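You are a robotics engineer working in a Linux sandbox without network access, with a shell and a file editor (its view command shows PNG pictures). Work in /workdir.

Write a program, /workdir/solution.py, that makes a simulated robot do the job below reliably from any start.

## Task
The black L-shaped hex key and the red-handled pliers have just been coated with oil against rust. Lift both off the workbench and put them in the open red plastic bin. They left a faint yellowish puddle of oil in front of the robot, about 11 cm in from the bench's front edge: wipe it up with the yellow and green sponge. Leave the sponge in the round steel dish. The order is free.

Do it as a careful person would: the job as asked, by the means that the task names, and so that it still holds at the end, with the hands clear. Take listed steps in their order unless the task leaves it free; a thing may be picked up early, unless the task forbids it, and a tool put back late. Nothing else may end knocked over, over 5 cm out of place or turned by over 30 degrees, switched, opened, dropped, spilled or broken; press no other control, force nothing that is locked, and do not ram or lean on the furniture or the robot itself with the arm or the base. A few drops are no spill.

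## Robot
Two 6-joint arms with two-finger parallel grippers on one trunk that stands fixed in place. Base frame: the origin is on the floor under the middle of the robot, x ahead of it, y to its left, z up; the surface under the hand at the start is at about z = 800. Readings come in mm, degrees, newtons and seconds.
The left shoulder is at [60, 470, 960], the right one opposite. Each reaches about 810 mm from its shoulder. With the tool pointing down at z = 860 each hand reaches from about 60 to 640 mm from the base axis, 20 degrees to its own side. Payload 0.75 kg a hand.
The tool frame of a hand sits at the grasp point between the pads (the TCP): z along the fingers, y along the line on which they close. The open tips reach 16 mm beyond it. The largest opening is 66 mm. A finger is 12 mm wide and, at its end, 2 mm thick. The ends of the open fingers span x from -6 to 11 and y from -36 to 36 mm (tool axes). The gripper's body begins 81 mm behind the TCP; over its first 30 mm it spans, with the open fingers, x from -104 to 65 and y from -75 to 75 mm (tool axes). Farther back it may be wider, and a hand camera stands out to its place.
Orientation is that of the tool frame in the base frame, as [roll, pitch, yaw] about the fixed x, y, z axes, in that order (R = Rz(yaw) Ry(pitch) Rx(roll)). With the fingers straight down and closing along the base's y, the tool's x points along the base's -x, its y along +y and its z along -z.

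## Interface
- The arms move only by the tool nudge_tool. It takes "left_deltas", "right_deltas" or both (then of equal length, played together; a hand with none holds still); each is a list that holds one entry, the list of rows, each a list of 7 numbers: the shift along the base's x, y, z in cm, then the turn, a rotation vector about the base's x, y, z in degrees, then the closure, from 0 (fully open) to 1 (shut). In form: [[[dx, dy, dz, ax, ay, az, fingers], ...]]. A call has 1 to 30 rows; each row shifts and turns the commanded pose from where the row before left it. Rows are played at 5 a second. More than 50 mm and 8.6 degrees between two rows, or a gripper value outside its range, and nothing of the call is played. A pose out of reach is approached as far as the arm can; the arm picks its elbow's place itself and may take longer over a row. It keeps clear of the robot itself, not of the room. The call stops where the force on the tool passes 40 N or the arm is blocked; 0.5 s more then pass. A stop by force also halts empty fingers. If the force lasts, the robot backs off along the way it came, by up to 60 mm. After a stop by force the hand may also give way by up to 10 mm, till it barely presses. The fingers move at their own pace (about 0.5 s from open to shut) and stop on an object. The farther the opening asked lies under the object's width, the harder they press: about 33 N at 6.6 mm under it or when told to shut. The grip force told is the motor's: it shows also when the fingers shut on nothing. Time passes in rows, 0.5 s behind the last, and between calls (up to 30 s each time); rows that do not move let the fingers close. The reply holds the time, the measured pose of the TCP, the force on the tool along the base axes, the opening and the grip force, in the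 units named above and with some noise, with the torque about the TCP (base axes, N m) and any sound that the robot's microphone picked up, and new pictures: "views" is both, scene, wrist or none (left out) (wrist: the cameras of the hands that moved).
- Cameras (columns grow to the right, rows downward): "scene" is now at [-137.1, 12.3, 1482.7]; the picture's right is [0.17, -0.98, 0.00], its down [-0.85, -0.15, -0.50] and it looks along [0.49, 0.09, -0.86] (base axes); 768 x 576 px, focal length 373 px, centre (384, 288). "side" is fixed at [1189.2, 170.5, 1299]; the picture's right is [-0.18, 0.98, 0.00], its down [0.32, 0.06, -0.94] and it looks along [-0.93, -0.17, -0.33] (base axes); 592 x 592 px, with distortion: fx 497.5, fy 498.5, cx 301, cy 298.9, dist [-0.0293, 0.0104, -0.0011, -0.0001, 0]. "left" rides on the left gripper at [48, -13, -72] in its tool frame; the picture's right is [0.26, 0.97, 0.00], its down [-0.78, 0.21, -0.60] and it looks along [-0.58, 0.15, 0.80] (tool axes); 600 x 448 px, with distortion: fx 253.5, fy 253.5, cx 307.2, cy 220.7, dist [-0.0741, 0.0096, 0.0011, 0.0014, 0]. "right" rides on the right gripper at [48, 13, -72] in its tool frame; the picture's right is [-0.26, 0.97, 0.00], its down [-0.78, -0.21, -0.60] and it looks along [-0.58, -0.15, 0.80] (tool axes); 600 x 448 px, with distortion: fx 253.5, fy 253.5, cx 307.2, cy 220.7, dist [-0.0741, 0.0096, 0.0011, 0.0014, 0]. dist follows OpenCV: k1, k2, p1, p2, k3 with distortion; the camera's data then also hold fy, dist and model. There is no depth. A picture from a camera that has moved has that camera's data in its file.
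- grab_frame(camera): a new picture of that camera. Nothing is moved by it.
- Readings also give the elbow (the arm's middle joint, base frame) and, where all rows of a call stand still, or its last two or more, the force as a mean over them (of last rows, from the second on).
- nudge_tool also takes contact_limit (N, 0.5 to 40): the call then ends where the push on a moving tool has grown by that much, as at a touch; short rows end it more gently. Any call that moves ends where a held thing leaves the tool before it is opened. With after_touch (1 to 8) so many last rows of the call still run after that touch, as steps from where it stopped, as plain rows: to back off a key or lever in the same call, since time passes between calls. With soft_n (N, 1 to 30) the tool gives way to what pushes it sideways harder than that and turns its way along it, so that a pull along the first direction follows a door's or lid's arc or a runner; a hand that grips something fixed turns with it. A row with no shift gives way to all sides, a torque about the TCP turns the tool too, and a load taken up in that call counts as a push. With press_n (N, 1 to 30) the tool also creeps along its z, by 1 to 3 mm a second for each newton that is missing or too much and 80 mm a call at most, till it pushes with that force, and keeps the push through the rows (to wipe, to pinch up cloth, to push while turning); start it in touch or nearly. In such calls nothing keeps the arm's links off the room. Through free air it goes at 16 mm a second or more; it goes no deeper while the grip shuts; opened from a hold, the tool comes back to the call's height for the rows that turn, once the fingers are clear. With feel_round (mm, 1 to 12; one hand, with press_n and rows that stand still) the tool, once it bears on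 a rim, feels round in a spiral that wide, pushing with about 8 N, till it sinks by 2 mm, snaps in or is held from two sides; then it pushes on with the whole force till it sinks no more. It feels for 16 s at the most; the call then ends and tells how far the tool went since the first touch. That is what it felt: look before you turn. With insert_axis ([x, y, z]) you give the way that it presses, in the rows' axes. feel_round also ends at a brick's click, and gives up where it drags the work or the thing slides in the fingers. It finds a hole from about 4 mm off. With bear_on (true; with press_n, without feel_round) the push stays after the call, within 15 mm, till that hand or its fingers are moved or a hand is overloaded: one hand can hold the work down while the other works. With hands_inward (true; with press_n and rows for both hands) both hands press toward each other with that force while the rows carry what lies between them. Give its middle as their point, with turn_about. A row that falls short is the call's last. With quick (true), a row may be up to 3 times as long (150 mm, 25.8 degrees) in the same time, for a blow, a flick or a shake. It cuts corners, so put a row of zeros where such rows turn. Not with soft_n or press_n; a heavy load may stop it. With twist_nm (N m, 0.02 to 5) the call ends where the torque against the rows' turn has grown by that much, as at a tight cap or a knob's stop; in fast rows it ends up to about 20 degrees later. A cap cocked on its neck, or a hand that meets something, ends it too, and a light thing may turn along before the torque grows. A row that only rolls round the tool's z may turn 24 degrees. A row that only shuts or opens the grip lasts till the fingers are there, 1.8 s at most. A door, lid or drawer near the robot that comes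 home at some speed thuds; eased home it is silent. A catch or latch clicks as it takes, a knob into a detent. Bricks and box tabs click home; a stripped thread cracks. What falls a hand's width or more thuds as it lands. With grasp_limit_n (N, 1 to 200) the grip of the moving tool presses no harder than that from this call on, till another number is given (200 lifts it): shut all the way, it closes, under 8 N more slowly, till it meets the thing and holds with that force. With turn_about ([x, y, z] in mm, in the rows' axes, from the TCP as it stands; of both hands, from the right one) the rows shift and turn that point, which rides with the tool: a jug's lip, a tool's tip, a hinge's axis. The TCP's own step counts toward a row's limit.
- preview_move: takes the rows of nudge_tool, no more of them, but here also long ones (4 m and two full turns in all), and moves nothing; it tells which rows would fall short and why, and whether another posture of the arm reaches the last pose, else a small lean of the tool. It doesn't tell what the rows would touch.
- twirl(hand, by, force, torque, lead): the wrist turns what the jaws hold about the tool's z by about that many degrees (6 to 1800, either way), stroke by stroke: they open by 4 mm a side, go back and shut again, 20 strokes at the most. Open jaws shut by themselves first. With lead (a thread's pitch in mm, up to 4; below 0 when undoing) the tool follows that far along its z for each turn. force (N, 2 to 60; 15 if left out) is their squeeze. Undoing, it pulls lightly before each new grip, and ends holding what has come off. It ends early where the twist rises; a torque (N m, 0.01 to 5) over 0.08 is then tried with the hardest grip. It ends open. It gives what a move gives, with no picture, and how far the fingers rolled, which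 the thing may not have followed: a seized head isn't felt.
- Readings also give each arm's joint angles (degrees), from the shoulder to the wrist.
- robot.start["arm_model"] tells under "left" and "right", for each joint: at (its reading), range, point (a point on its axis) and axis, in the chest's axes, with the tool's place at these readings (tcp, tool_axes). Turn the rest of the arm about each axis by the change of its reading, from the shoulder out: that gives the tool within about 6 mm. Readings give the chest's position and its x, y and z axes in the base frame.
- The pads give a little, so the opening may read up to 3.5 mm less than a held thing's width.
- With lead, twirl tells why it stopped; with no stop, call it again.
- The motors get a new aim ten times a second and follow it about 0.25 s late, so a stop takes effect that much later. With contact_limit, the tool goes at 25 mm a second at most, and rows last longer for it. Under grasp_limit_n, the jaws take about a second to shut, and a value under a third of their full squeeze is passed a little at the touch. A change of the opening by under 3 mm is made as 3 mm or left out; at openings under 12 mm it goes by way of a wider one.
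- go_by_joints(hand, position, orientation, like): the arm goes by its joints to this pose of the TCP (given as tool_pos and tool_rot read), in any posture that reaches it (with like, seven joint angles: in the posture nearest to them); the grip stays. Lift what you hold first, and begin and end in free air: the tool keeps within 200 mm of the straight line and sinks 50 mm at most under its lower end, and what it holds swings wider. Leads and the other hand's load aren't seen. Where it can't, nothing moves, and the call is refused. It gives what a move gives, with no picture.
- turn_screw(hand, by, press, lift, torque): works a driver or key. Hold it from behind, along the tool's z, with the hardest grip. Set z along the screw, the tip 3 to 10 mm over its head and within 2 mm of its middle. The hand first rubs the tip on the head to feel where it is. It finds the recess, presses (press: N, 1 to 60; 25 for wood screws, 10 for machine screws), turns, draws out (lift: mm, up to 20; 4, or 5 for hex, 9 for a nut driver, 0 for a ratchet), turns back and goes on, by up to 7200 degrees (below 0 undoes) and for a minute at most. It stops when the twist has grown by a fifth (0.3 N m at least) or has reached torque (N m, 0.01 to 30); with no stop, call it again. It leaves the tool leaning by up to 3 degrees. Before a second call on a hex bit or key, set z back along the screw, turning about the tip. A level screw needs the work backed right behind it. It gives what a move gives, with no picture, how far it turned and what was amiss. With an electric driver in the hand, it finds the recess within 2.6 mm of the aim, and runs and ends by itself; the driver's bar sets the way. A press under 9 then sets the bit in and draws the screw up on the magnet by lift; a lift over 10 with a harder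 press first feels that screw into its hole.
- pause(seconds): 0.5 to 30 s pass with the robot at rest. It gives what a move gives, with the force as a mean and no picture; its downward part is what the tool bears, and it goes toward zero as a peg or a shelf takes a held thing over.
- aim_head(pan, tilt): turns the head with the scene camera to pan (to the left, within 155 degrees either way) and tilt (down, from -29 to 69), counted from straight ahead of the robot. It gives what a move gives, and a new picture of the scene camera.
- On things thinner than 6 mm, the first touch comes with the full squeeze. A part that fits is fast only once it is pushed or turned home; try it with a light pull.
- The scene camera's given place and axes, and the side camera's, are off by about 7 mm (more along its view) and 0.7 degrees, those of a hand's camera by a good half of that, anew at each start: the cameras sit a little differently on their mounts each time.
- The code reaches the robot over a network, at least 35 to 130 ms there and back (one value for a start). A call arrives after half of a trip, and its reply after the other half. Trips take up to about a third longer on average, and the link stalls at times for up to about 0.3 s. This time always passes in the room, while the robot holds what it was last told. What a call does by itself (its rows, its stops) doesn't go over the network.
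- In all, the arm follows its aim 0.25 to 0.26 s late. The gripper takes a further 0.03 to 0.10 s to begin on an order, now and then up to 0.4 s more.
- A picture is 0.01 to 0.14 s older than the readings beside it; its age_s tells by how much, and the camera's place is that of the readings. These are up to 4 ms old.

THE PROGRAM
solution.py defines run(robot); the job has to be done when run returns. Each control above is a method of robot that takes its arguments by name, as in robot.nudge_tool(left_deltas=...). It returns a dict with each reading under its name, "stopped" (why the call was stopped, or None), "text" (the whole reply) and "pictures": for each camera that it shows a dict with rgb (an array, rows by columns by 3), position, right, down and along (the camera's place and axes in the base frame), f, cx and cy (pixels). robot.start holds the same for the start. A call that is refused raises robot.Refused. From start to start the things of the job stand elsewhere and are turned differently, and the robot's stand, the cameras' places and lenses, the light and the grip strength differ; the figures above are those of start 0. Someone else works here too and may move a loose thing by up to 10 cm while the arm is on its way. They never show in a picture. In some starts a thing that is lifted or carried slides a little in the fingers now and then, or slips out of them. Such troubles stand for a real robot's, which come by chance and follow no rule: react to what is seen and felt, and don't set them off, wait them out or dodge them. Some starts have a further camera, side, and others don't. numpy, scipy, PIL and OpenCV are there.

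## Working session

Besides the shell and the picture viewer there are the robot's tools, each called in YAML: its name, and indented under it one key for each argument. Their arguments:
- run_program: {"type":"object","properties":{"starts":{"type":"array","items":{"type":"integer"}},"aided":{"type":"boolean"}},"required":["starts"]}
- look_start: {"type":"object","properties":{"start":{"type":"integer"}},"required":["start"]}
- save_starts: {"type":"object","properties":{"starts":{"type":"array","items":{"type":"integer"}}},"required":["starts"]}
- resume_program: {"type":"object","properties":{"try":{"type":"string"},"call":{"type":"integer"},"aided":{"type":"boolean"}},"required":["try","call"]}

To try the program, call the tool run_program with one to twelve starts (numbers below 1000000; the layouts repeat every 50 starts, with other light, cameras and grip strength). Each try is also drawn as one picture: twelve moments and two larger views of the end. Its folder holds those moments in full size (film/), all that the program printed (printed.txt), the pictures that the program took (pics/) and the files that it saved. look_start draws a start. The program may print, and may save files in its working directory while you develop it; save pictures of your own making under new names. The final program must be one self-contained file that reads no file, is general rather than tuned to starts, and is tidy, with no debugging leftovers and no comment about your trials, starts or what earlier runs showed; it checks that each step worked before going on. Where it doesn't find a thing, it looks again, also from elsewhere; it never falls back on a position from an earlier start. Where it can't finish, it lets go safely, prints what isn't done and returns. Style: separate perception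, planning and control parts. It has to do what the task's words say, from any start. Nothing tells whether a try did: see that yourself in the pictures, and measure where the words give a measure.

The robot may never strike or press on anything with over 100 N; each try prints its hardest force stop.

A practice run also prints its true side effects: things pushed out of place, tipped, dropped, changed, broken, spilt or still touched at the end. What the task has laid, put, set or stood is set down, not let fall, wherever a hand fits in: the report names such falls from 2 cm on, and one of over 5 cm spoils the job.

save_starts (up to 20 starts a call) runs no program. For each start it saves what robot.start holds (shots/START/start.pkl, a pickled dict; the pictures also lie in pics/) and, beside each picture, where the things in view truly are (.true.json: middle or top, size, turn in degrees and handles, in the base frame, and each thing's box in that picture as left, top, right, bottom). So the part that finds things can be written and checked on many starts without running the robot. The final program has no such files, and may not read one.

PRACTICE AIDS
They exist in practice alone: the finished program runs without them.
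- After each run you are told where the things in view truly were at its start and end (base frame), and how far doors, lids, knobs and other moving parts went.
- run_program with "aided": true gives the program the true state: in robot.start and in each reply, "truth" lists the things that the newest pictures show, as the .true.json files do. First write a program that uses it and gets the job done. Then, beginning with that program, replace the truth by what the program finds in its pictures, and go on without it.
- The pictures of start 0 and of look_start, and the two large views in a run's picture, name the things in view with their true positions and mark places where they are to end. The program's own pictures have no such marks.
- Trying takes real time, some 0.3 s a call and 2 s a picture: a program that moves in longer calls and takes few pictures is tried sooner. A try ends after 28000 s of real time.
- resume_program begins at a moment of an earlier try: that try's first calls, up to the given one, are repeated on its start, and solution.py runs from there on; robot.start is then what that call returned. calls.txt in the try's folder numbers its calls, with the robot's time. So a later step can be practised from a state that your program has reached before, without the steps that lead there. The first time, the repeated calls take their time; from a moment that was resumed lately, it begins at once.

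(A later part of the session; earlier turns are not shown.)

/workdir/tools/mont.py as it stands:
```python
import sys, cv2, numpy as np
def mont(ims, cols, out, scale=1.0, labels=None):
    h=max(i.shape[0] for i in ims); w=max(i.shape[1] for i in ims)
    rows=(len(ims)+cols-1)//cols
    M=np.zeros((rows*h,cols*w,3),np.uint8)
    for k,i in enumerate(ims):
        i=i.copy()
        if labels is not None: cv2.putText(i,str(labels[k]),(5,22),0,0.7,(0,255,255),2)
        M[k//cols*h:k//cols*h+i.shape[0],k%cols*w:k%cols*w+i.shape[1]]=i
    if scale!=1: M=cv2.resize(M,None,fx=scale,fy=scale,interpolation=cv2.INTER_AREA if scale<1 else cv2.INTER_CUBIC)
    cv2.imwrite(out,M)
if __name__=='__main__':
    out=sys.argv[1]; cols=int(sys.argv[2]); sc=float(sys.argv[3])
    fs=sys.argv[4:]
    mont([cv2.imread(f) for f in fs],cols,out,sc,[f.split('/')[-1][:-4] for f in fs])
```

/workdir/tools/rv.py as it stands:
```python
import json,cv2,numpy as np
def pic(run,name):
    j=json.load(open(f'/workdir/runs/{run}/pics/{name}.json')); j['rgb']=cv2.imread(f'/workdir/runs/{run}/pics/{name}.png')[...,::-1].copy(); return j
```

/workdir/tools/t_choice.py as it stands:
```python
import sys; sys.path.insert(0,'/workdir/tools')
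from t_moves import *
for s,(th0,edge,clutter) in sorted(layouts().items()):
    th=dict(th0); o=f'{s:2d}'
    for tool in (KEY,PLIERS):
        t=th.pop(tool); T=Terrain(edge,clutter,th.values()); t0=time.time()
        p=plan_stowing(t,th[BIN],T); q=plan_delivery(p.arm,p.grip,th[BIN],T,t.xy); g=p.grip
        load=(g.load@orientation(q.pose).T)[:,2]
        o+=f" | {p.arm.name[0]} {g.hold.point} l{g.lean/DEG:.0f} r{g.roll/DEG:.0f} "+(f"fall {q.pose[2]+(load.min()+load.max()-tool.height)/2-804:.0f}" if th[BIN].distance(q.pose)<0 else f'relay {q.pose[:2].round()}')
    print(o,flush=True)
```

```bash
cd /workdir && cat src/d_control.py; cat /tmp/c1.txt; cat t_choice.py
```

```text
# ======================================================================================
# Control
# ======================================================================================

class Setback(Exception):
    """A step didn't work; the job looks again and goes on from what it finds."""


class Impasse(Setback):
    """A setback that another try is unlikely to get over."""


class Link:
    """The robot and its newest readings."""

    def __init__(self, robot):
        self.robot, self.reply = robot, robot.start

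    def call(self, control, **arguments):
        try:
            self.reply = getattr(self.robot, control)(**arguments)
        except self.robot.Refused as refusal:
            raise Setback(f"the robot refused a call: {refusal}") from refusal
        return self.reply

    def head_picture(self):
        return self.robot.grab_frame(camera="scene")["pictures"]["scene"]


class Hand:
    """A hand, moved in the working frame: its readings are corrected by what its camera sees."""

    SLACK = 16.0     # of a lift is lost to the joints' friction
    FRICTION = 6.0   # N that a hand reads as upward push while it sinks through free air
    STIFFNESS = 0.5  # N more push for each mm that the command lies deeper

    def __init__(self, link, arm):
        self.link, self.arm = link, arm
        self.shift, self.twist = np.zeros(3), np.eye(3)
        self.camera_offsets = []
        self.aside = 0.6 * arm.sign    # along the tool's y, from where the camera sees the sponge to where it is
        self.opening = MAX_OPENING
        self.stopped = None
        self.grip = None
        self.firm = None    # width of the grip, for as long as it can be trusted

    def reading(self, name):
        return np.array(self.link.reply[f"{self.arm.name}_{name}"], float)

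    def _as_read(self):
        tool = Rotation.from_euler("xyz", self.reading("tool_rot"), degrees=True).as_matrix()
        return self.reading("tool_pos"), tool

    @property
    def pose(self):
        tcp, tool = self._as_read()
        return self.arm.unwound(as_pose(tcp + tool @ TIP + self.shift, self.twist @ tool))

    @property
    def points(self):
        if not self.grip:
            return hand_points(self.arm.sign, self.opening)
        return np.vstack([self.grip.points(self.arm, True), self.grip.dangling])

    def _near_parts(self):
        parts = [part - TIP for part in finger_parts(self.reading("width"))]
        return parts + [self.grip.load] if self.grip else parts

    def solids(self):
        """The arm, the hand and its load as convex point sets."""
        pose = self.pose
        tool, joint = orientation(pose), corners(*[(-35, 35)] * 3)
        parts = self._near_parts() + [part - TIP for part in body_parts(self.arm.sign)]
        ends = (self.arm.shoulder, self.arm.shoulder + self.arm.wrist(pose[:3], tool))
        links = [np.vstack([joint + self.reading("elbow"), joint + end]) for end in ends]
        return [part @ tool.T + pose[:3] for part in parts] + links

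    def _send(self, rows, **options):
        closure = float(1 - self.opening / MAX_OPENING)
        deltas = [[[*map(float, row), closure] for row in rows]]
        return self.link.call("nudge_tool", **{f"{self.arm.name}_deltas": deltas}, **options)["stopped"]

    def _check_grip(self):
        """Fingers that have lost their load close; those that were only loose for a moment don't."""
        def changed():
            return self.firm and abs(self.reading("width") - self.firm) > self.grip.hold.give

        if changed() or self.reading("gripper_force") < 1.5 or self.link.reply["stopped"]:
            self._send(np.zeros((6, 6)))
        name = self.grip.kind.name
        if self.reading("width") < 3.5:
            self.grip = self.firm = None
            raise Setback(f"the {name} slipped out of the fingers")
        if changed():
            self.firm = None
            raise Setback(f"the {name} slid in the fingers")

    def _play(self, rows, **options):
        """False if the robot stopped before the last row."""
        self.stopped = next(filter(None, (self._send(rows[i:i + 30], **options) for i in range(0, len(rows), 30))), None)
        if self.grip:
            self._check_grip()
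        return not self.stopped

    def follow(self, poses, pace=25.0, **options):
        """Moves through the poses at pace mm a row; False if the robot stopped on the way."""
        chain = [self.pose]
        for pose in map(self.arm.unwound, poses):
            way = pose - chain[-1]
            count = max(np.linalg.norm(way[:3]) / pace, np.linalg.norm(way[3:]) / (min(pace, 25) * 0.3 * DEG))
            chain += list(np.linspace(chain[-1], pose, int(count) + 2)[1:])
        tools = [self.twist.T @ orientation(pose) for pose in chain]
        tcps = [pose[:3] - tool @ TIP for pose, tool in zip(chain, tools)]
        turns = [Rotation.from_matrix(b @ a.T).as_rotvec(degrees=True) for a, b in zip(tools, tools[1:])]
        return self._play(np.hstack([np.diff(tcps, axis=0) / 10, turns]), **options)

    def move(self, poses, pace=25.0, **options):
        if not self.follow(poses, pace, **options):
            raise Setback(f"the {self.arm.name} arm was stopped: {self.stopped}")

    def lift(self, level):
        """Straight up; near the bench in short steps, since the hand swerves as its joints come loose."""
        spot = self.pose
        for _ in range(15):
            if self.pose[2] < min(level - 5, BENCH + 60):
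                self.follow([at_level(spot, self.pose[2] + np.clip((level - self.pose[2]) / 2, 7, 12))], 8)
        for _ in range(3):
            if self.pose[2] < level - 5:
                self.move([self.arm.within_reach(at_level(spot, level + self.SLACK))], 20)

    def sink(self, goal, level, tolerance=np.inf):
        """Down over the goal in short steps, each taking out the error that is left.

        Ends at the level, within tolerance of the goal's line, or resting lightly on what bears the hand."""
        unmet = 0.0
        for _ in range(40):
            before = self.pose[2]
            if before < level + 1.5 and np.linalg.norm(self.pose[:2] - goal[:2]) < tolerance or before < level - 4:
                return
            step = np.clip(before - level + 1, 0.5, 15 if before > level + 35 else 8)
            self.move([self.arm.within_reach(at_level(goal, before - step))], step / 2 + 0.5)
            gained, push = before - self.pose[2], self.reading("ft_force")[2] - self.FRICTION
            unmet = (gained < 0.7 * step) * unmet + step - gained
            if push > 4.5 and unmet > 0.5:
                self.move([at_level(self.pose, self.pose[2] + np.clip((push - 3) / self.STIFFNESS, 0, unmet))], 8)
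                return

    def descend(self, goal, level, allowance, tolerance=np.inf):
        """Sinks to the level, or to a touch no more than allowance above it; a loose load may touch sooner."""
        self.sink(goal, level, tolerance)
        if self.pose[2] > level + allowance and (self.firm or not self.grip):
            self.firm = None
            raise Setback(f"the {self.arm.name} hand met something on its way down")

    def rub(self, goal):
        """Presses the load on the bench and slides it to the goal; returns how often the robot stopped.

        Friction leaves the first stroke short, so a second one makes up the rest."""
        stops = 0
        for _ in range(2):
            if np.linalg.norm(self.pose[:2] - goal[:2]) > 6:
                stops += not self.follow([at_level(goal, self.pose[2])], 15, press_n=2, insert_axis=[0, 0, -1])
        return stops

    def shut(self, force):
        """Returns the width at which the fingers come to rest."""
        self.opening = 0.0
        for _ in range(2):
            self._play(np.zeros((4, 6)), grasp_limit_n=force)
        return float(self.reading("width"))

    def take_hold(self, grip):
        width = self.shut(grip.hold.force)
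        if grip.hold.widths[0] < width < grip.hold.widths[1]:
            self.grip, self.firm = grip, width
        return bool(self.grip)

    def open(self, opening):
        self.opening, self.grip, self.firm = opening, None, None
        self._play(np.zeros((4, 6)), grasp_limit_n=FULL_FORCE)

    def open_rising(self, opening):
        """Opens once the hand has begun to rise, so that its first swerve is over."""
        self.grip = None
        self.lift(self.pose[2] + 10)
        self.open(opening)

    def look(self, reference):
        """The hand camera's view in the working frame; it also renews the correction of the readings."""
        self._play(np.zeros((1, 6)), views="wrist")
        view = View(self.link.reply["pictures"][self.arm.name], reference.wood_tone)
        tcp, tool = self._as_read()
        if len(self.camera_offsets) < 5 and not self.grip and self.reading("width") > MAX_OPENING - 1:
            offset, contrast = camera_offset(view, tcp, tool, self.arm.sign)
            if contrast > 0.55:
                self.camera_offsets.append(offset)
        if self.camera_offsets:
            view.position = view.position + tool @ np.median(self.camera_offsets, axis=0)
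        tip, axes = tcp + tool @ TIP, view.axes
        lever = view.position - tip
        view.hide([part @ tool.T + tip for part in self._near_parts()], 6)
        view.position, view.axes = tip + self.shift + self.twist @ lever, self.twist @ axes
        register(view, reference, 10, 4 * DEG)
        self.twist = view.axes @ axes.T
        self.shift = view.position - self.twist @ lever - tip
        return view
 0 | l (42, 0) l-16 r0 fall 15 | r (-27, 0) l0 r0 relay [314. -23.]
 1 | l (42, 0) l0 r16 fall 10 | l (-27, 0) l32 r0 fall 32
 2 | l (42, 0) l16 r8 fall 15 | r (-27, 0) l0 r0 relay [280.  -7.]
 3 | r (58, 0) l-24 r0 fall 31 | r (-27, 0) l-8 r0 fall 40
 4 | l (75, 0) l-24 r8 fall 4 | r (-27, 0) l0 r0 relay [314. -23.]
 5 | l (42, 0) l-16 r8 fall 8 | r (-27, 0) l-8 r0 relay [313.  14.]
 6 | l (58, 0) l32 r0 fall 20 | r (-27, 0) l-8 r0 relay [340.  -7.]
 7 | l (42, 0) l-16 r-8 fall 15 | r (-27, 0) l0 r0 relay [339. -39.]
 8 | l (42, 0) l0 r-8 fall 12 | l (-27, 0) l32 r0 fall 32
 9 | l (0, 22) l-16 r0 fall 5 | r (-27, 0) l-8 r0 relay [307.  14.]
10 | l (58, 0) l-16 r0 fall 6 | r (-27, 0) l0 r0 relay [334. -43.]
11 | l (42, 0) l-16 r16 fall 11 | r (-27, 0) l-8 r0 relay [340.   7.]
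12 | l (42, 0) l-16 r0 fall 6 | r (-27, 0) l-8 r0 relay [319. -79.]
13 | l (58, 0) l16 r16 fall 15 | r (-27, 0) l0 r0 relay [354. -43.]
14 | l (42, 0) l-8 r0 fall 2 | l (-27, 0) l32 r0 fall 32
15 | l (42, 0) l-16 r0 fall 6 | r (-27, 0) l0 r0 relay [287.   6.]
16 | l (58, 0) l0 r0 fall 10 | l (-27, 0) l-24 r0 fall 35
17 | l (28, 0) l-24 r8 fall 16 | r (-27, 0) l-8 r0 relay [340.  -7.]
18 | l (0, 22) l-32 r8 fall 10 | r (-27, 0) l-8 r0 relay [340.  -7.]
19 | l (0, 22) l-16 r0 fall 5 | r (-27, 0) l-8 r0 relay [300.   7.]
20 | l (42, 0) l-8 r0 fall 2 | l (-27, 0) l16 r4 fall 25
21 | l (0, 22) l-8 r0 fall 3 | r (-27, 0) l0 r0 relay [326. -17.]
22 | l (28, 0) l16 r-8 fall 15 | l (-27, 0) l-32 r0 fall 32
23 | l (42, 0) l-8 r0 fall 2 | l (-27, 0) l32 r0 fall 32
24 | l (58, 0) l8 r-24 fall 13 | r (-27, 0) l-8 r0 relay [366. -77.]
25 | l (58, 0) l-24 r16 fall 16 | r (-27, 0) l-24 r0 relay [400.  33.]
26 | l (58, 0) l16 r-16 fall 11 | r (-27, 0) l-8 r0 relay [340.  -7.]
27 | l (58, 0) l24 r-8 fall 16 | r (-27, 0) l0 r0 relay [321. -21.]
28 | l (42, 0) l0 r0 fall 10 | l (-27, 0) l16 r0 fall 25
29 | l (42, 0) l-16 r0 fall 6 | l (-27, 0) l32 r0 fall 32cat: t_choice.py: No such file or directory
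```

```bash
cd /workdir && ls . tools && cat src/z_slip.py src/z_dev.py && cat tools/t_choice.py && cat tools/brief.sh
```

```text
.:
build.sh
pics
runs
shots
solution.py
src
src_v006
src_v009
src_v010
src_v018
src_v021
src_v028
start0
tools
view

tools:
brief.sh
dev.py
entries.py
geo.py
hp.py
kin.py
lg.sh
lifts.py
mont.py
reg.py
rv.py
sinkstat.py
sub.py
t1.py
t2.py
t3.py
t_bias.py
t_bias2.py
t_bin.py
t_choice.py
t_clutter.py
t_dent.py
t_dent2.py
t_dent3.py
t_false.py
t_find.py
t_force.py
t_hand.py
t_hang.py
t_inbin.py
t_key.py
t_mask.py
t_mc.py
t_moves.py
t_oil.py
t_oil2.py
t_oil3.py
t_plan.py
t_reg.py
t_reg2.py
t_shape.py
t_solid.py
t_tip.py
t_tip2.py


_play0 = Hand._play
def _play1(h, rows, **o):
    if h.grip and "views" not in o: o["views"] = "wrist"
    try:
        return _play0(h, rows, **o)
    finally:
        if h.grip and h.arm.name in h.link.reply.get("pictures", {}):
            cv2.imwrite(f"k{_n[0]:03d}.jpg", np.ascontiguousarray(h.link.reply["pictures"][h.arm.name]["rgb"][..., ::-1]))
            t = [t for t in h.link.reply.get("truth", []) if t["name"] == h.grip.kind.name]
            _log("  BOX", _n[0], h.link.reply["t"], h.pose[2].round(), h.reading("width"), t and {k: v for k, v in t[0].items() if "box" in k})
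Hand._play = _play1
def run(robot):
    job = Job(robot); w = job.worker
    w.map_bench()
    job.persist(lambda: KEY in w.in_bin, job.stow, KEY)


# ---------------------------------------------------------------- development only
import time as _time, traceback as _tb, builtins as _b
np.set_printoptions(precision=1, suppress=True, linewidth=220)
_out = open("log.txt", "w")
def _log(*a): _b.print(*a, file=_out, flush=True)
def print(*a): _b.print(f"[#{_n[0]}]", *a); _log("!!", *a)
def _fp(p): return f"{np.asarray(p)[:3]} {np.asarray(p)[3:] / DEG}"
def _ft(t): return "None" if t is None else f"{t.kind.name}{[k is t.kind for k in SPONGE_POSTURES].index(True) if t.kind == SPONGE else ""}({t.x:.1f},{t.y:.1f},{t.yaw / DEG:.1f},{t.side}{" s%.0f" % (t.spread / DEG) if t.spread else ""} m{t.match:.2f} v{t.visible:.2f})"
def _fg(g): return f"{g.kind.name} at {g.hold.point} turn {g.turn / DEG:.0f} lean {g.lean / DEG:.0f} roll {g.roll / DEG:.0f} open {g.opening}"
def _wrap(owner, name, after):
    inner = getattr(owner, name) if not isinstance(owner, dict) else owner[name]
    def outer(*a, **k):
        t = _time.process_time()
        r = inner(*a, **k)
        after(r, _time.process_time() - t, *a, **k)
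        return r
    owner.__setitem__(name, outer) if isinstance(owner, dict) else setattr(owner, name, outer)
def _before(owner, name, before):
    inner = getattr(owner, name)
    def outer(*a, **k):
        before(*a, **k)
        return inner(*a, **k)
    setattr(owner, name, outer)
_n = [0]
def _call(r, dt, link, control, **k):
    _n[0] += 1
    h = "left" if "left_deltas" in k else "right"
    extra = {a: b for a, b in k.items() if "deltas" not in a}
    if control == "nudge_tool":
        rows = np.array(k[h + "_deltas"][0])
        _log(f"    #{_n[0]} t{r['t']:.0f} {h} {len(rows)} rows {rows[:, :3].sum(0) * 10} {extra or ''} -> w {r[h + '_width']} g {r[h + '_gripper_force']} F {r[h + '_ft_force']}", ("STOP " + r["stopped"][:110]) if r["stopped"] else "",
              "".join(" | " + l for l in r["text"].splitlines() if "sound" in l.lower() or "hear" in l.lower()))
    if "truth" in r and r.get("pictures"):
        _log("      truth", "; ".join(f"{t['name'][-6:]} {np.array(t['centre'])} y{t.get('yaw')} t{t.get('tilt')}" for t in r["truth"] if t["name"] in ("hex key", "pliers", "sponge", "parts bin", "steel parts dish")))
_wrap(Link, "call", _call)
_wrap(Link, "head_picture", lambda r, dt, link: _n.__setitem__(0, _n[0] + 1))
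_wrap(Hand, "follow", lambda r, dt, h, poses, *a, **k: _log(f"      goal {_fp(h.arm.unwound(poses[-1]))} err {_fp(h.pose - h.arm.unwound(poses[-1]))}"))
_ok = [None]
_wrap(globals(), "register", lambda r, *a: _ok.__setitem__(0, r))
_wrap(Hand, "look", lambda r, dt, h, ref: _log(f"  look {h.arm.name} ok={_ok[0]} shift {h.shift} twist {Rotation.from_matrix(h.twist).as_rotvec(degrees=True)} pose {_fp(h.pose)} offs {h.camera_offsets[-1:]}"))
_wrap(Worker, "survey", lambda r, dt, j: _log(f"  survey #{_n[0]} moved={r}", " ".join(_ft(t) for t in j.things.values()) if r else ""))
_wrap(globals(), "track", lambda r, dt, v, t, *a: _log(f"  track {_ft(t)} -> {_ft(r)}"))
_wrap(globals(), "shows_in_bin", lambda r, dt, v, k, b: _log(f"  in bin {k.name} {r} {_ft(find_flat(v, PLIERS_ON_RED if k is PLIERS else k, b.xy, 90, BIN_FLOOR + 2))}"))
_wrap(globals(), "find_puddle", lambda r, dt, *a: _log(f"  puddle {OIL.points[r[0]].mean(0)} area {r[0].sum() * 4} strength {r[1]:.3f}"))
_wrap(globals(), "sponge_hangs", lambda r, dt, v, p, fl: _log(f"  hangs {r} #{_n[0]} z {p[2]:.0f} area", v.from_above(broad_patches(v.colours["green"] + v.colours["yellow"]), Grid(p, 110, 1.0), fl + 32).sum()))
_wrap(globals(), "denting_finger", lambda r, dt, v, p: _log(f"  dent {r} #{_n[0]}"))
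_before(Hand, "open_rising", lambda h, o: _log(f"  RELEASE sponge from z {h.pose[2]:.1f}"))
_wrap(globals(), "oil_left", lambda r, dt, film, p, s: _log(f"  oil left {r.sum() * 4} mm2; film max {film[p].max():.3f} mean {film[p].mean():.3f} of {s:.3f}"))
_k = [0]
def _film(r, dt, *a):
    _k[0] += 1
    im = cv2.cvtColor(np.clip(r / 0.08 * 255, 0, 255).astype(np.uint8), cv2.COLOR_GRAY2BGR)
    cv2.imwrite(f"oil{_k[0]}.png", im[::-1, ::-1])
_wrap(globals(), "oil_film", _film)
_wrap(globals(), "map_clutter", lambda r, dt, v, e: (cv2.imwrite("ground.png", np.clip(r, 0, 255).astype(np.uint8)[::-1, ::-1]), _log(f"  edge {e}")))
def _held(v, dt, h, ref):
    if h.grip:
        im = v.rgb[..., ::-1].copy(); p = h.pose
        n = len(h.grip.load) // 2
        for x, y in v.project((h.grip.load[:n] + h.grip.load[n:]) / 2 @ orientation(p).T + p[:3]): cv2.circle(im, (int(x), int(y)), 2, (0, 255, 255), -1)
        cv2.imwrite(f"held{_n[0]:03d}.png", im)
_wrap(Hand, "look", _held)
_before(Hand, "open", lambda h, o: h.grip and _log(f"  RELEASE {h.grip.kind.name} z {h.pose[2]:.1f} load low {(h.grip.load @ orientation(h.pose).T)[:, 2].min() + h.pose[2]:.0f} high {(h.grip.load @ orientation(h.pose).T)[:, 2].max() + h.pose[2]:.0f}"))
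_before(Worker, "take", lambda w, plan: _log(f"TAKE {plan.arm.name} {_fg(plan.grip)} cost {plan.cost:.1f} {_fp(plan.pose)}"))
_before(Worker, "set_down", lambda w, plan, *a: _log(f"PUT {plan.arm.name} {plan.grip.kind.name} cost {plan.cost:.1f} {_fp(plan.pose)}"))
_before(Worker, "wipe", lambda w, plan: _log(f"WIPE {plan.arm.name} cost {plan.cost:.1f} {_fp(plan.pose[0, 0])} {plan.pose[..., :2].round().tolist()}"))
_before(Worker, "search", lambda w, kind: _log(f"SEARCH {kind.name}"))
_carry = Job.carry_out
def _carry_out(job):
    try:
        _carry(job)
    except Exception:
        print(_tb.format_exc()); raise
Job.carry_out = _carry_out
import sys; sys.path.insert(0,'/workdir/tools')
from t_moves import *
for s,(th0,edge,clutter) in sorted(layouts().items()):
    th=dict(th0); o=f'{s:2d}'
    for tool in (KEY,PLIERS):
        t=th.pop(tool); T=Terrain(edge,clutter,th.values()); t0=time.time()
        p=plan_stowing(t,th[BIN],T); q=plan_delivery(p.arm,p.grip,th[BIN],T,t.xy); g=p.grip
        load=(g.load@orientation(q.pose).T)[:,2]
        o+=f" | {p.arm.name[0]} {g.hold.point} l{g.lean/DEG:.0f} r{g.roll/DEG:.0f} "+(f"fall {q.pose[2]+(load.min()+load.max()-tool.height)/2-804:.0f}" if th[BIN].distance(q.pose)<0 else f'relay {q.pose[:2].round()}')
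    print(o,flush=True)
#!/bin/bash
for r in "$@"; do for d in /workdir/runs/$r*; do echo "== $(basename $d)"; grep "^TAKE\|^PUT\|^WIPE\|^SEARCH\|^!!\|STOP\|dent -\?1\|oil left\|puddle\|hangs True\|in bin.*False" $d/log.txt | sed 's/(the readings.*//; s/stopped in row//' | cut -c1-${W:-170}; done; done
```

```bash
cd /workdir && tools/brief.sh 033_start59 | head -80; cat runs/033_start59/printed.txt | head; ls runs/033_start59
```

```text
== 033_start59
TAKE left hex key at (42, 0) turn 180 lean 8 roll -16 open 38 cost 10.1 [486.3  22.1 805.9] [426.7 -13.7 -11.5]
PUT left hex key cost 5.0 [275.2 309.2 819.5] [291.5  -2.9   7.4]
    #51 t86 left 2 rows [  0.   -0.4 -15. ]  -> w 0.0 g 19.4 F [-0.8, 0.3, -0.8] STOP  2 (left hand): the held thing left the tool; the commanded pose is now the measured
    #52 t87 left 6 rows [0. 0. 0.]  -> w 0.0 g 19.0 F [-0.9, -0.1, -0.6] STOP  1 (left hand): the held thing left the tool; the commanded pose is now the measured one 
!! Looking again: the hex key slipped out of the fingers.
SEARCH hex key
TAKE right pliers at (-27, 0) turn 0 lean 0 roll 0 open 66 cost 18.6 [390.4 -78.  800. ] [0.2 0.  0. ]
PUT right pliers cost 18.5 [287.   -6.1 800. ] [105.   0.   0.]
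TAKE left pliers at (-27, 0) turn 180 lean 8 roll 0 open 66 cost 13.9 [288.2  -3.6 800.7] [285.    7.7   2.1]
PUT left pliers cost 12.2 [329.5 307.2 837.8] [-8.5 -1.5 -9.9]
  in bin pliers False pliers(316.0,310.8,177.3,1 s23 m0.59 v0.49)
  puddle [329.5 -59.9] area 5712 strength 0.099
TAKE right sponge at (0, 0) turn 0 lean 0 roll 0 open 66 cost 0.6 [ 266.6 -268.7  809. ] [-23.8   0.    0. ]
  dent -1 #221
!! Looking again: a finger landed on the sponge.
TAKE right sponge at (0, 0) turn 0 lean 0 roll 0 open 66 cost 0.6 [ 264.9 -268.9  809. ] [-22.9   0.    0. ]
!! Looking again: something on the bench has moved.
TAKE right sponge at (0, 0) turn 0 lean 0 roll 0 open 66 cost 0.6 [ 272.5 -251.6  809. ] [-19.6   0.    0. ]
WIPE right cost 0.1 [400. -97. 809.] [60.  0.  0.] [[[400.0, -97.0], [272.0, -23.0]], [[364.0, -112.0], [256.0, -50.0]], [[415.0, -70.0], [287.0, 4.0]]]
PUT right sponge cost 0.5 [ 447.2 -240.7  823. ] [30.  0.  0.]
  oil left 0 mm2; film max 0.009 mean -0.000 of 0.099
!! Done.
[#52] Looking again: the hex key slipped out of the fingers.
[#229] Looking again: a finger landed on the sponge.
[#232] Looking again: something on the bench has moved.
[#378] Done.
calls.txt
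film
film.png
ground.png
held044.png
held097.png
held166.png
held268.png
held346.png
log.txt
oil1.png
oil2.png
pics
printed.txt
solution.py
```

```bash
cd /workdir && sed -n 1,150p runs/033_start59/log.txt | cut -c1-230; sed -n 1,60p runs/033_start59/calls.txt | cut -c1-200 | tail -30
```

```text
    #1 t4 left 14 rows [-16.4 323.3 -13.9]  -> w 66.0 g 0.1 F [10.0, -5.1, 7.1]  
      goal [ 265.  380. 1080.] [-25.   0.   0.] err [ 1.8 -1.9  5.7] [-0.2 -1.   0.7]
    #2 t6 right 9 rows [ -35.3 -195.5  -15.8]  -> w 66.0 g 0.1 F [9.7, 6.0, 6.1]  
      goal [ 265. -380. 1080.] [25.  0.  0.] err [1.9 3.1 1.7] [-0.2  0.6  0.7]
  survey #4 moved=True bin(317.6,308.9,-8.5,1 m0.89 v1.00) sponge0(266.6,-268.7,-23.8,1 m0.81 v1.00) dish(447.2,-240.7,-15.7,1 m0.85 v1.00) pliers(417.4,-77.9,0.2,1 m0.77 v1.00) hex key(503.0,60.7,246.7,-1 m0.79 v1.00)
  edge 214.0
TAKE left hex key at (42, 0) turn 180 lean 8 roll -16 open 38 cost 10.1 [486.3  22.1 805.9] [426.7 -13.7 -11.5]
    #6 t24 left 18 rows [ 213.5 -347.7 -122.1]  -> w 66.0 g 0.1 F [-7.8, 8.5, -1.0]  
      goal [486.3  22.1 964.9] [ 66.7 -18.7 -16.4] err [-3.8  6.5 -2.7] [0.1 1.8 0.5]
  track bin(317.6,308.9,-8.5,1 m0.89 v1.00) -> bin(318.1,309.6,-8.3,1 m0.90 v0.98)
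  track sponge0(266.6,-268.7,-23.8,1 m0.81 v1.00) -> sponge0(266.5,-268.8,-23.8,1 m0.81 v1.00)
  track dish(447.2,-240.7,-15.7,1 m0.85 v1.00) -> dish(447.3,-240.7,-16.7,1 m0.85 v1.00)
  track pliers(417.4,-77.9,0.2,1 m0.77 v1.00) -> pliers(417.2,-77.7,0.4,1 m0.76 v1.00)
  track hex key(503.0,60.7,246.7,-1 m0.79 v1.00) -> hex key(502.8,60.7,246.6,-1 m0.79 v1.00)
  survey #7 moved=False 
    #8 t29 left 1 rows [0. 0. 0.] {'views': 'wrist'} -> w 66.0 g 0.1 F [-4.6, 5.1, 2.1]  
  look left ok=True shift [  0.3   8.3 -11.2] twist [5.  0.5 0.6] pose [483.1  35.8 950.8] [ 66.7 -11.9 -15.6] offs [array([1.5, 2.5, 1.2])]
  track hex key(503.0,60.7,246.7,-1 m0.79 v1.00) -> hex key(502.9,58.7,246.5,-1 m0.76 v1.00)
    #9 t31 left 3 rows [  3.4 -14.4 -15.7]  -> w 38.1 g 0.1 F [3.6, -5.9, 6.9]  
      goal [486.2  20.2 935.8] [ 66.5 -17.  -14.7] err [-1.6 -3.4  4. ] [ 0.2 -0.2 -0.4]
    #10 t32 left 2 rows [  1.9   3.2 -14.8]  -> w 38.1 g 0.1 F [-0.5, 0.6, 3.7]  
      goal [486.2  20.2 924.8] [ 66.5 -16.3 -14. ] err [ 0.6  0.2 -0.4] [-0.1 -0.3  0.1]
    #11 t33 left 2 rows [ -0.3  -0.6 -14.7]  -> w 38.1 g 0.1 F [-14.3, 15.2, -1.2]  
      goal [486.2  20.2 909.3] [ 66.5 -14.8 -12.6] err [-0.1  2.9 -3.7] [0.  0.4 0.3]
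    #12 t34 left 2 rows [  0.4  -3.1 -14.9]  -> w 38.1 g 0.1 F [-19.1, 20.3, -3.0]  
      goal [486.2  20.2 890.7] [ 66.5 -13.7 -11.5] err [ 0.2  1.4 -1.2] [ 0.1  0.2 -0.1]
    #13 t35 left 2 rows [ -0.1  -1.4 -15. ]  -> w 38.1 g 0.0 F [5.5, -5.0, 6.3]  
      goal [486.2  20.2 874.5] [ 66.5 -13.7 -11.5] err [ 1.4 -1.9  5.4] [-0.1 -0.3 -0.3]
    #14 t36 left 2 rows [-1.3  1.8 -7.9]  -> w 38.1 g 0.0 F [-2.1, 2.5, 3.8]  
      goal [486.2  20.2 871.9] [ 66.5 -13.7 -11.5] err [ 0.2 -1.5 -0.8] [-0.1 -0.1 -0. ]
    #15 t37 left 2 rows [-0.2  1.4 -8. ]  -> w 38.1 g 0.1 F [4.4, -5.0, 6.6]  
      goal [486.2  20.2 863. ] [ 66.5 -13.7 -11.5] err [-0.9 -0.1 -0.4] [-0.   0.1  0.2]
    #16 t38 left 2 rows [ 0.9  0.1 -8. ]  -> w 38.1 g 0.1 F [3.7, -4.6, 6.6]  
      goal [486.2  20.2 854.6] [ 66.5 -13.7 -11.5] err [-0.3 -0.4  0.9] [-0.  0. -0.]
    #17 t39 left 2 rows [ 0.3  0.4 -2.5]  -> w 38.1 g 0.0 F [-2.1, 1.5, 4.1]  
      goal [486.2  20.2 853. ] [ 66.5 -13.7 -11.5] err [-0.9  0.6 -1.5] [-0.1  0.2  0.1]
    #18 t40 left 1 rows [0. 0. 0.] {'views': 'wrist'} -> w 38.1 g 0.1 F [0.3, 0.2, 3.7]  
  look left ok=True shift [ -1.9   8.6 -10.2] twist [ 5.   0.6 -0.3] pose [482.9  21.1 851.3] [ 65.5 -13.7 -10.9] offs [array([1.5, 2.5, 1.2])]
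  track hex key(502.9,58.7,246.5,-1 m0.76 v1.00) -> hex key(504.1,61.7,246.7,-1 m0.80 v0.93)
    #19 t42 left 3 rows [ 4.4  2.  -8. ]  -> w 38.1 g 0.0 F [4.4, -5.2, 6.0]  
      goal [487.5  23.1 843.3] [ 66.7 -13.7 -11.5] err [-0.6 -1.7  2.1] [-0.2 -0.3  0.1]
    #20 t43 left 2 rows [ 0.6  1.6 -8. ]  -> w 38.1 g 0.1 F [-0.4, -0.8, 4.7]  
      goal [487.5  23.1 837.4] [ 66.7 -13.7 -11.5] err [0.6 0.7 0.5] [ 0.1  0.  -0.2]
    #21 t44 left 2 rows [-0.5 -0.7 -8. ]  -> w 38.1 g 0.1 F [5.2, -5.0, 6.6]  
      goal [487.5  23.1 829.8] [ 66.7 -13.7 -11.5] err [0.6 0.9 1. ] [ 0.2  0.1 -0.2]
    #22 t45 left 2 rows [-0.5 -0.9 -6.8]  -> w 38.1 g 0.0 F [4.1, -4.3, 5.0]  
      goal [487.5  23.1 824. ] [ 66.7 -13.7 -11.5] err [ 0.7  0.9 -0.5] [ 0.3  0.1 -0.3]
    #23 t46 left 1 rows [0. 0. 0.] {'views': 'wrist'} -> w 38.1 g 0.1 F [4.2, -3.6, 5.9]  
  look left ok=True shift [ -1.9   8.7 -10. ] twist [ 4.9  0.7 -0.5] pose [488.1  24.2 823.4] [ 66.9 -13.7 -11.6] offs [array([1.5, 2.5, 1.2])]
  track hex key(504.1,61.7,246.7,-1 m0.80 v0.93) -> hex key(504.6,62.3,246.8,-1 m0.80 v0.92)
    #24 t47 left 2 rows [-0.  -0.6 -8. ]  -> w 38.1 g 0.0 F [1.8, -1.6, 4.7]  
      goal [488.1  23.7 815.4] [ 66.8 -13.7 -11.6] err [-0.2  0.3 -0.1] [-0.1 -0.1  0. ]
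    #25 t48 left 2 rows [ 0.2 -0.4 -8. ]  -> w 38.1 g 0.1 F [-2.2, 2.3, 4.9]  
      goal [488.1  23.7 807.3] [ 66.8 -13.7 -11.6] err [-0.1  0.3 -0.9] [-0.1  0.1  0.1]
    #26 t49 left 2 rows [ 0.1 -0.3 -4.4]  -> w 38.2 g 0.2 F [1.2, -0.5, 8.8]  
      goal [488.1  23.7 801.9] [ 66.8 -13.7 -11.6] err [ 0.3 -0.   2.3] [-0.3 -0.   0.1]
    #27 t51 left 4 rows [0. 0. 0.] {'grasp_limit_n': 200.0} -> w 15.1 g 0.1 F [5.3, -3.2, 5.5]  
    #28 t52 left 2 rows [-0.5  0.5 -5. ]  -> w 15.6 g 1.6 F [9.7, -9.1, 11.9]  
      goal [488.1  23.7 796.9] [ 66.8 -13.7 -11.6] err [ 0.6 -0.9  4. ] [-0.  -0.2 -0.2]
    #29 t53 left 1 rows [0. 0. 4.]  -> w 15.1 g 0.5 F [2.6, -2.9, 6.7]  
      goal [488.6  22.8 804.8] [ 66.8 -13.8 -11.8] err [-0.2  0.2 -3.9] [0. 0. 0.]
    #30 t54 left 4 rows [0. 0. 0.] {'grasp_limit_n': 200.0} -> w 9.7 g 26.4 F [1.0, -0.8, 4.9]  
    #31 t56 left 4 rows [0. 0. 0.] {'grasp_limit_n': 200.0} -> w 9.7 g 26.0 F [1.1, -0.5, 4.3]  
    #32 t57 left 2 rows [ 0.  0. 12.]  -> w 9.4 g 26.3 F [-5.3, 4.6, -0.2]  
      goal [488.2  23.  813.2] [ 66.9 -13.9 -11.5] err [ -1.8   1.4 -10.8] [0.  0.5 0.6]
    #33 t58 left 2 rows [ 1.6 -1.3 11.7]  -> w 9.2 g 25.9 F [4.8, -3.7, -3.1]  
      goal [488.2  23.  814.2] [ 66.9 -13.9 -11.5] err [ -2.5   1.9 -10.3] [-0.2  0.8  0.9]
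    #34 t59 left 2 rows [ 2.3 -1.7 10.9]  -> w 8.5 g 25.7 F [4.1, -5.7, -6.0]  
      goal [488.2  23.  814.9] [ 66.9 -13.9 -11.5] err [-2.4  1.8 -7.8] [-0.2  0.7  0.8]
    #35 t60 left 2 rows [ 2.2 -1.6  9.3]  -> w 8.5 g 26.3 F [1.2, -0.7, -8.0]  
      goal [488.2  23.  816.5] [ 66.9 -13.9 -11.5] err [-0.5  1.6 -5.6] [0.3 0.6 0.2]
    #36 t61 left 1 rows [ 0.5 -1.5  7.4]  -> w 8.5 g 26.1 F [5.8, -6.4, -6.7]  
      goal [488.2  23.  818.4] [ 66.9 -13.9 -11.5] err [-0.2 -1.   1.4] [-0.  -0.3 -0.1]
    #37 t62 left 1 rows [0.2 0.9 7. ]  -> w 8.3 g 26.2 F [-2.4, 1.8, -9.6]  
      goal [488.2  23.  826.8] [ 66.9 -13.9 -11.5] err [-0.6 -0.6 -1.7] [-0.2 -0.1  0.3]
PUT left hex key cost 5.0 [275.2 309.2 819.5] [291.5  -2.9   7.4]
    #38 t63 left 2 rows [ 0.  0. 12.]  -> w 8.3 g 25.9 F [-1.4, 1.9, -9.1]  
      goal [487.6  22.4 837.1] [ 66.7 -14.  -11.2] err [ 1.  -0.8 -0.7] [-0.1 -0.   0. ]
    #39 t64 left 2 rows [-1.   0.8 12. ]  -> w 8.3 g 25.8 F [2.5, -1.8, -9.5]  
      goal [487.6  22.4 848.4] [ 66.7 -14.  -11.2] err [ 1.8 -0.5  1.1] [ 0.2  0.1 -0.3]
    #40 t65 left 2 rows [-1.7  0.5 12. ]  -> w 8.3 g 26.8 F [-1.8, 1.3, -9.6]  
      goal [487.6  22.4 861.5] [ 66.7 -14.  -11.2] err [ 0.3  0.1 -1.2] [ 0.1 -0.1 -0.1]
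    #41 t68 left 9 rows [ -2.7   2.1 165.6]  -> w 8.3 g 25.7 F [-1.2, 2.0, -9.2]  
      goal [ 487.6   22.4 1028.1] [ 66.7 -23.8 -21. ] err [ 6.9 -5.5  2.3] [ 0.1  0.2 -0. ]
    #42 t74 left 30 rows [-211.9  280.1  -14. ]  -> w 8.3 g 26.0 F [11.1, -8.0, 4.1]  
      goal [ 275.2  309.2 1012.1] [-68.5  -2.9   7.4] err [ 0.1 -3.  31.8] [0.1 0.6 4.7]
  track bin(317.6,308.9,-8.5,1 m0.89 v1.00) -> bin(317.7,308.9,-8.7,1 m0.90 v0.94)
  track sponge0(266.6,-268.7,-23.8,1 m0.81 v1.00) -> sponge0(266.6,-268.7,-23.8,1 m0.80 v1.00)
  track dish(447.2,-240.7,-15.7,1 m0.85 v1.00) -> dish(447.3,-240.7,-15.0,1 m0.85 v1.00)
  track pliers(417.4,-77.9,0.2,1 m0.77 v1.00) -> pliers(417.3,-77.7,0.4,1 m0.77 v1.00)
  survey #43 moved=False 
    #44 t78 left 1 rows [0. 0. 0.] {'views': 'wrist'} -> w 8.3 g 25.7 F [7.5, -5.8, 1.5]  
  look left ok=True shift [-0.7 10.5 -6.3] twist [ 4.7 -0.1 -0.5] pose [ 275.4  309.3 1047. ] [-68.6  -2.3  11.6] offs [array([1.5, 2.5, 1.2])]
    #45 t79 left 2 rows [ -1.4   0.2 -14.7]  -> w 8.3 g 26.1 F [12.1, -6.2, 6.2]  
      goal [ 275.2  309.2 1032. ] [-68.5  -2.9   7.4] err [-0.2  1.8  1.6] [-0.4  0.3  0.3]
    #46 t80 left 2 rows [  0.1  -1.7 -15. ]  -> w 8.3 g 26.3 F [12.5, -5.6, 4.7]  
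      goal [ 275.2  309.2 1018.6] [-68.5  -2.9   7.4] err [-0.9  0.8  0.6] [ 0.1  0.1 -0.1]
    #47 t81 left 2 rows [  0.9  -0.7 -15. ]  -> w 8.3 g 26.5 F [8.5, -5.5, 5.6]  
      goal [ 275.2  309.2 1004.2] [-68.5  -2.9   7.4] err [-1.1  0.3  1.5] [ 0.2 -0.1 -0.5]
    #48 t82 left 2 rows [  1.2  -0.3 -15. ]  -> w 8.3 g 26.1 F [0.1, -2.4, 7.5]  
      goal [275.2 309.2 990.6] [-68.5  -2.9   7.4] err [-0.3  0.4  4.4] [-0.5 -0.7 -0.9]
    #49 t83 left 2 rows [  0.5  -0.5 -15.1]  -> w 8.3 g 26.2 F [2.2, 0.6, 6.6]  
      goal [275.2 309.2 980. ] [-68.5  -2.9   7.4] err [ 0.7 -0.3  0.1] [ 0.2 -0.2  0.2]
    #50 t84 left 2 rows [ -0.8   0.3 -15. ]  -> w 8.3 g 26.0 F [1.3, -0.5, 6.9]  
      goal [275.2 309.2 965.1] [-68.5  -2.9   7.4] err [-0.   0.4 -0.4] [ 0.4 -0.2 -0.2]
    #51 t86 left 2 rows [  0.   -0.4 -15. ]  -> w 0.0 g 19.4 F [-0.8, 0.3, -0.8] STOP stopped in row 2 (left hand): the held thing left the tool; the commanded pose is now the measured one  | heard: thud
    #52 t87 left 6 rows [0. 0. 0.]  -> w 0.0 g 19.0 F [-0.9, -0.1, -0.6] STOP stopped in row 1 (left hand): the held thing left the tool; the commanded pose is now the measured one 
!! Looking again: the hex key slipped out of the fingers.
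SEARCH hex key
    #53 t88 left 2 rows [ 0.   0.  37.6]  -> w 0.0 g 19.9 F [1.3, 0.6, -8.9]  
      goal [275.  310.2 986. ] [-68.7  -2.9   7.6] err [-0.8 -0.8 -8.6] [0.3 0.5 1.3]
    #54 t90 left 10 rows [ -9.5  72.  102.8]  -> w 0.0 g 19.2 F [0.1, -1.7, -9.7]  
      goal [ 265.  380. 1080.] [-25.   0.   0.] err [ 2.7 -1.3  2.4] [-0.9  1.3 -0.1]
  track bin(317.6,308.9,-8.5,1 m0.89 v1.00) -> bin(316.0,307.0,-8.5,1 m0.88 v1.00)
  track sponge0(266.6,-268.7,-23.8,1 m0.81 v1.00) -> sponge0(266.4,-269.0,-24.4,1 m0.81 v1.00)
  track dish(447.2,-240.7,-15.7,1 m0.85 v1.00) -> dish(447.2,-240.8,-14.4,1 m0.85 v1.00)
  track pliers(417.4,-77.9,0.2,1 m0.77 v1.00) -> pliers(417.3,-77.8,0.4,1 m0.77 v1.00)
  survey #55 moved=False 
    #56 t96 left 4 rows [  7.3 -43.3 -92.4]  -> w 65.6 g 0.2 F [1.0, -0.2, 7.3]  
      goal [275.2 335.4 990. ] [-32.   0.   0.] err [-1.9  2.4 12. ] [ 0.5 -0.6 -1.7]
    #57 t97 left 1 rows [0. 0. 0.] {'views': 'wrist'} -> w 65.6 g 0.0 F [0.7, 1.1, 7.1]  
  look left ok=True shift [ 2.2  6.4 -7.3] twist [ 5.4  0.3 -0. ] pose [ 276.6  333.2 1000.2] [-31.    0.2  -1.4] offs [array([1.3, 3.1, 0.8])]
  in bin hex key True hex key(301.2,273.1,135.8,-1 m0.91 v1.00)
TAKE right pliers at (-27, 0) turn 0 lean 0 roll 0 open 66 cost 18.6 [390.4 -78.  800. ] [0.2 0.  0. ]
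    #58 t102 left 4 rows [-11.   47.2  79.7]  -> w 65.6 g 0.2 F [0.7, -1.3, -7.8]  
      goal [ 265.  380. 1080.] [-25.   0.   0.] err [  0.7  -1.6 -10.9] [-0.1  0.6  1.4]
    #59 t106 right 14 rows [ 126.1  300.1 -182.5]  -> w 66.0 g 0.0 F [-10.8, -14.3, -2.3]  
      goal [390.4 -78.  900. ] [0.2 0.  0. ] err [-1.8 -6.3 -2. ] [ 0.1 -0.6  0.1]
  track bin(317.6,308.9,-8.5,1 m0.89 v1.00) -> bin(316.0,307.0,-8.5,1 m0.88 v1.00)
  track sponge0(266.6,-268.7,-23.8,1 m0.81 v1.00) -> sponge0(266.5,-268.7,-23.8,1 m0.80 v1.00)
  track dish(447.2,-240.7,-15.7,1 m0.85 v1.00) -> dish(446.1,-239.3,-13.8,1 m0.90 v0.65)
  track pliers(417.4,-77.9,0.2,1 m0.77 v1.00) -> pliers(417.1,-77.9,0.3,1 m0.77 v1.00)
  survey #60 moved=False 
    #61 t110 right 1 rows [0. 0. 0.] {'views': 'wrist'} -> w 66.0 g 0.1 F [-8.5, -12.3, -1.2]  
  look right ok=True shift [ 1.1 -1.  -2.2] twist [-1.3 -0.   0.3] pose [390.1 -83.8 895.9] [ 0.7 -1.8 -0.1] offs [array([-1. , -0.7,  2.4])]
  track pliers(417.4,-77.9,0.2,1 m0.77 v1.00) -> pliers(417.6,-78.2,0.2,1 m0.88 v0.90)
    #62 t112 right 3 rows [ 0.5  4.9 -8. ]  -> w 66.0 g 0.1 F [1.3, 1.6, 4.9]  
      goal [390.6 -78.3 887.9] [0.2 0.  0. ] err [1.1 2.  2.5] [-0.1 -0.2 -0.1]
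    #63 t113 right 2 rows [-1.1 -2.1 -8. ]  -> w 66.0 g 0.0 F [3.7, 4.6, 4.7]  
      goal [390.6 -78.3 882.4] [0.2 0.  0. ] err [-0.3  1.3 -2.5] [-0.2  0.1 -0.2]
    #64 t114 right 2 rows [ 0.3 -1.3 -8. ]  -> w 66.0 g 0.0 F [1.5, 1.7, 4.9]  
      goal [390.6 -78.3 871.9] [0.2 0.  0. ] err [-0.5  1.2  2.4] [ 0.3  0.1 -0. ]
    #65 t115 right 2 rows [ 0.5 -1.2 -8. ]  -> w 66.0 g 0.0 F [1.2, 2.4, 5.6]  
      goal [390.6 -78.3 866.4] [0.2 0.  0. ] err [ 0.7 -0.5  1.1] [-0.   0.2  0.3]
    #66 t116 right 2 rows [-0.8  0.5 -6.5]  -> w 66.0 g 0.1 F [1.0, 1.1, 5.1]  
      goal [390.6 -78.3 861. ] [0.2 0.  0. ] err [ 0.2 -0.9 -0.2] [-0.   0.2  0.2]
    #67 t117 right 1 rows [0. 0. 0.] {'views': 'wrist'} -> w 66.0 g 0.0 F [2.6, 2.8, 4.4]  
  look right ok=True shift [ 0.7 -1.  -2.1] twist [-1.3 -0.   0.5] pose [390.  -79.5 859.7] [0.4 0.2 0.2] offs [array([-1.4, -0.5,  2.6])]
  track pliers(417.6,-78.2,0.2,1 m0.88 v0.90) -> pliers(418.1,-78.1,0.4,1 m0.87 v0.89)
    #68 t118 right 2 rows [ 1.1  1.3 -8. ]  -> w 66.0 g 0.0 F [1.4, 0.9, 3.8]  
31 55.9 s nudge_tool
32 56.9 s nudge_tool
33 57.9 s nudge_tool
34 58.9 s nudge_tool
35 59.9 s nudge_tool
36 60.7 s nudge_tool
37 61.6 s nudge_tool
38 62.9 s nudge_tool
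39 64.0 s nudge_tool
40 65.1 s nudge_tool
41 67.5 s nudge_tool
42 74.1 s nudge_tool
43 74.2 s grab_frame
44 77.9 s nudge_tool
45 79.1 s nudge_tool
46 80.1 s nudge_tool
47 81.1 s nudge_tool
48 82.1 s nudge_tool
49 83.2 s nudge_tool
50 84.2 s nudge_tool
51 86.0 s nudge_tool
52 86.6 s nudge_tool
53 87.8 s nudge_tool
54 90.4 s nudge_tool
55 90.5 s grab_frame
56 96.0 s nudge_tool
57 96.8 s nudge_tool
58 102.4 s nudge_tool
59 105.9 s nudge_tool
60 106.0 s grab_frame
```

```bash
cd /workdir && cat tools/t_moves.py | head -40; cat tools/dev.py | head -40; grep -h "BOX" runs/027_start8/log.txt | cut -c1-200 | head -50
```

```text
"""Monte Carlo: a thing is moved; is there still a plan?"""
import sys,re,os,time; sys.path.insert(0,'/workdir/tools')
from dev import *
def layouts():
    out={}
    for r in sorted(os.listdir('/workdir/runs')):
        m=re.match(r'(0\d\d)_start(\d+)$',r)
        if not m or int(m[1])<18 or not os.path.exists(f'/workdir/runs/{r}/ground.png') or not os.path.exists(f'/workdir/runs/{r}/log.txt'): continue
        L=open(f'/workdir/runs/{r}/log.txt').read()
        s=re.search(r'survey #4 moved=True (.*)',L); e=re.search(r'edge ([\d.]+)',L)
        if not s or not e: continue
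        th={}
        for n,x,y,a,side in re.findall(r'(bin|sponge0|dish|pliers|hex key)\(([-\d.]+),([-\d.]+),([-\d.]+),(-?1)',s[1]):
            k={'bin':BIN,'sponge0':SPONGE,'dish':DISH,'pliers':PLIERS,'hex key':KEY}[n]; th[k]=Thing(k,float(x),float(y),float(a)*DEG,int(side))
        if len(th)==5: out[int(m[2])%50]=(th,float(e[1]),cv2.imread(f'/workdir/runs/{r}/ground.png',0)[::-1,::-1].astype(np.float32))
    return out
def moved(rng,th,edge,clutter,kind):
    for _ in range(200):
        a,d=rng.uniform(0,2*np.pi),rng.uniform(55,100); t=th[kind]
        n=replace(t,x=t.x+d*np.cos(a),y=t.y+d*np.sin(a),yaw=t.yaw+rng.uniform(-50,50)*DEG*(kind is not BIN))
        f=n.world(n.kind.footprint); ij=np.round(GROUND.index(f)).astype(int)
        if f[:,0].min()<edge or clutter[ij[:,0],ij[:,1]].max()>0: continue
        if all(o.distance(f).min()>12 and n.distance(o.world(o.kind.footprint)).min()>12 for k,o in th.items() if k!=kind): return n
if __name__=='__main__':
    rng=np.random.default_rng(int(sys.argv[1])); Ls=layouts(); print(sorted(Ls))
    for s,(th0,edge,clutter) in sorted(Ls.items()):
        for kind in (BIN,BIN,KEY,PLIERS):
            th=dict(th0); n=moved(rng,th,edge,clutter,kind)
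            if not n: continue
            th[kind]=n; res=[]
            for tool in (KEY,PLIERS):
                t=th.pop(tool)
                if kind is BIN or kind is tool:
                    p=plan_stowing(t,th[BIN],Terrain(edge,clutter,th.values())); res.append(f"{tool.name} {p.cost:.0f}")
            print(s,kind.name,ft(n),res,flush=True)
"""helpers for offline work on saved runs"""
import sys, json, glob, cv2, numpy as np
sys.path.insert(0,'/workdir/tools')
from mont import mont
_src="\n\n".join(open(f'/workdir/src/{p}.py').read() for p in ['a_models','b_perception','c_planning','d_control','e_job'])
exec(compile(_src,'sol','exec'),globals())
from rv import pic
np.set_printoptions(precision=2,suppress=True,linewidth=200)
def ft(t): return "None" if t is None else f"{t.kind.name}({t.x:.1f},{t.y:.1f},{t.yaw/DEG:.1f},{t.side}{' s%.0f'%(t.spread/DEG) if getattr(t,'spread',0) else ''} m{t.match:.2f} v{t.visible:.2f})"
def hand_view(run,name,ref):
    p=pic(run,name); v=View(p,ref.wood_tone)
    dark=(cv2.morphologyEx((v.rgb.max(2)<70).astype(np.uint8),cv2.MORPH_OPEN,disc(14)))
    v.clear[cv2.dilate(dark,disc(6))>0]=0
    ok=register(v,ref,12,4*DEG)
    return v,ok
def top(v,xy,half,height,step=0.5):
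    g=Grid(xy,half,step); return g,v.from_above(v.rgb,g,height)[...,::-1].copy()
def draw(im,g,pts,col=(0,255,255)):
    for i,j in g.index(pts): cv2.circle(im,(int(round(j)),int(round(i))),1,col,-1)
  BOX 36 59.3 802.0 9.0 {}
  BOX 37 60.3 804.0 8.4 {}
  BOX 38 61.3 805.0 8.4 {}
  BOX 39 62.3 815.0 8.4 {}
  BOX 40 63.1 821.0 8.4 {}
  BOX 41 64.5 830.0 8.4 {}
  BOX 42 65.5 844.0 8.4 {}
  BOX 43 66.5 854.0 8.4 {}
  BOX 44 67.5 867.0 8.4 {}
  BOX 45 69.9 1030.0 8.4 {}
  BOX 47 78.3 1039.0 8.4 {}
  BOX 49 81.8 1039.0 8.4 {}
  BOX 50 83.0 1030.0 8.4 {}
  BOX 51 84.0 1016.0 8.4 {}
  BOX 52 85.0 1003.0 8.4 {}
  BOX 53 86.0 994.0 8.4 {}
  BOX 54 87.0 978.0 8.4 {}
  BOX 55 88.1 964.0 8.4 {}
  BOX 56 89.1 949.0 8.4 {}
  BOX 57 90.1 934.0 8.4 {}
  BOX 58 91.2 919.0 8.4 {}
  BOX 59 92.1 904.0 8.4 {}
  BOX 60 93.1 888.0 8.4 {}
  BOX 61 94.3 873.0 8.4 {}
  BOX 62 95.4 866.0 8.4 {}
  BOX 63 96.4 857.0 8.4 {}
  BOX 64 97.6 850.0 8.4 {}
  BOX 65 98.6 845.0 8.4 {}
  BOX 67 102.6 831.0 8.4 {}
  BOX 68 103.6 823.0 8.4 {}
  BOX 69 104.6 815.0 8.4 {}
  BOX 70 105.6 811.0 8.4 {}
  BOX 71 106.4 811.0 8.4 {}
```

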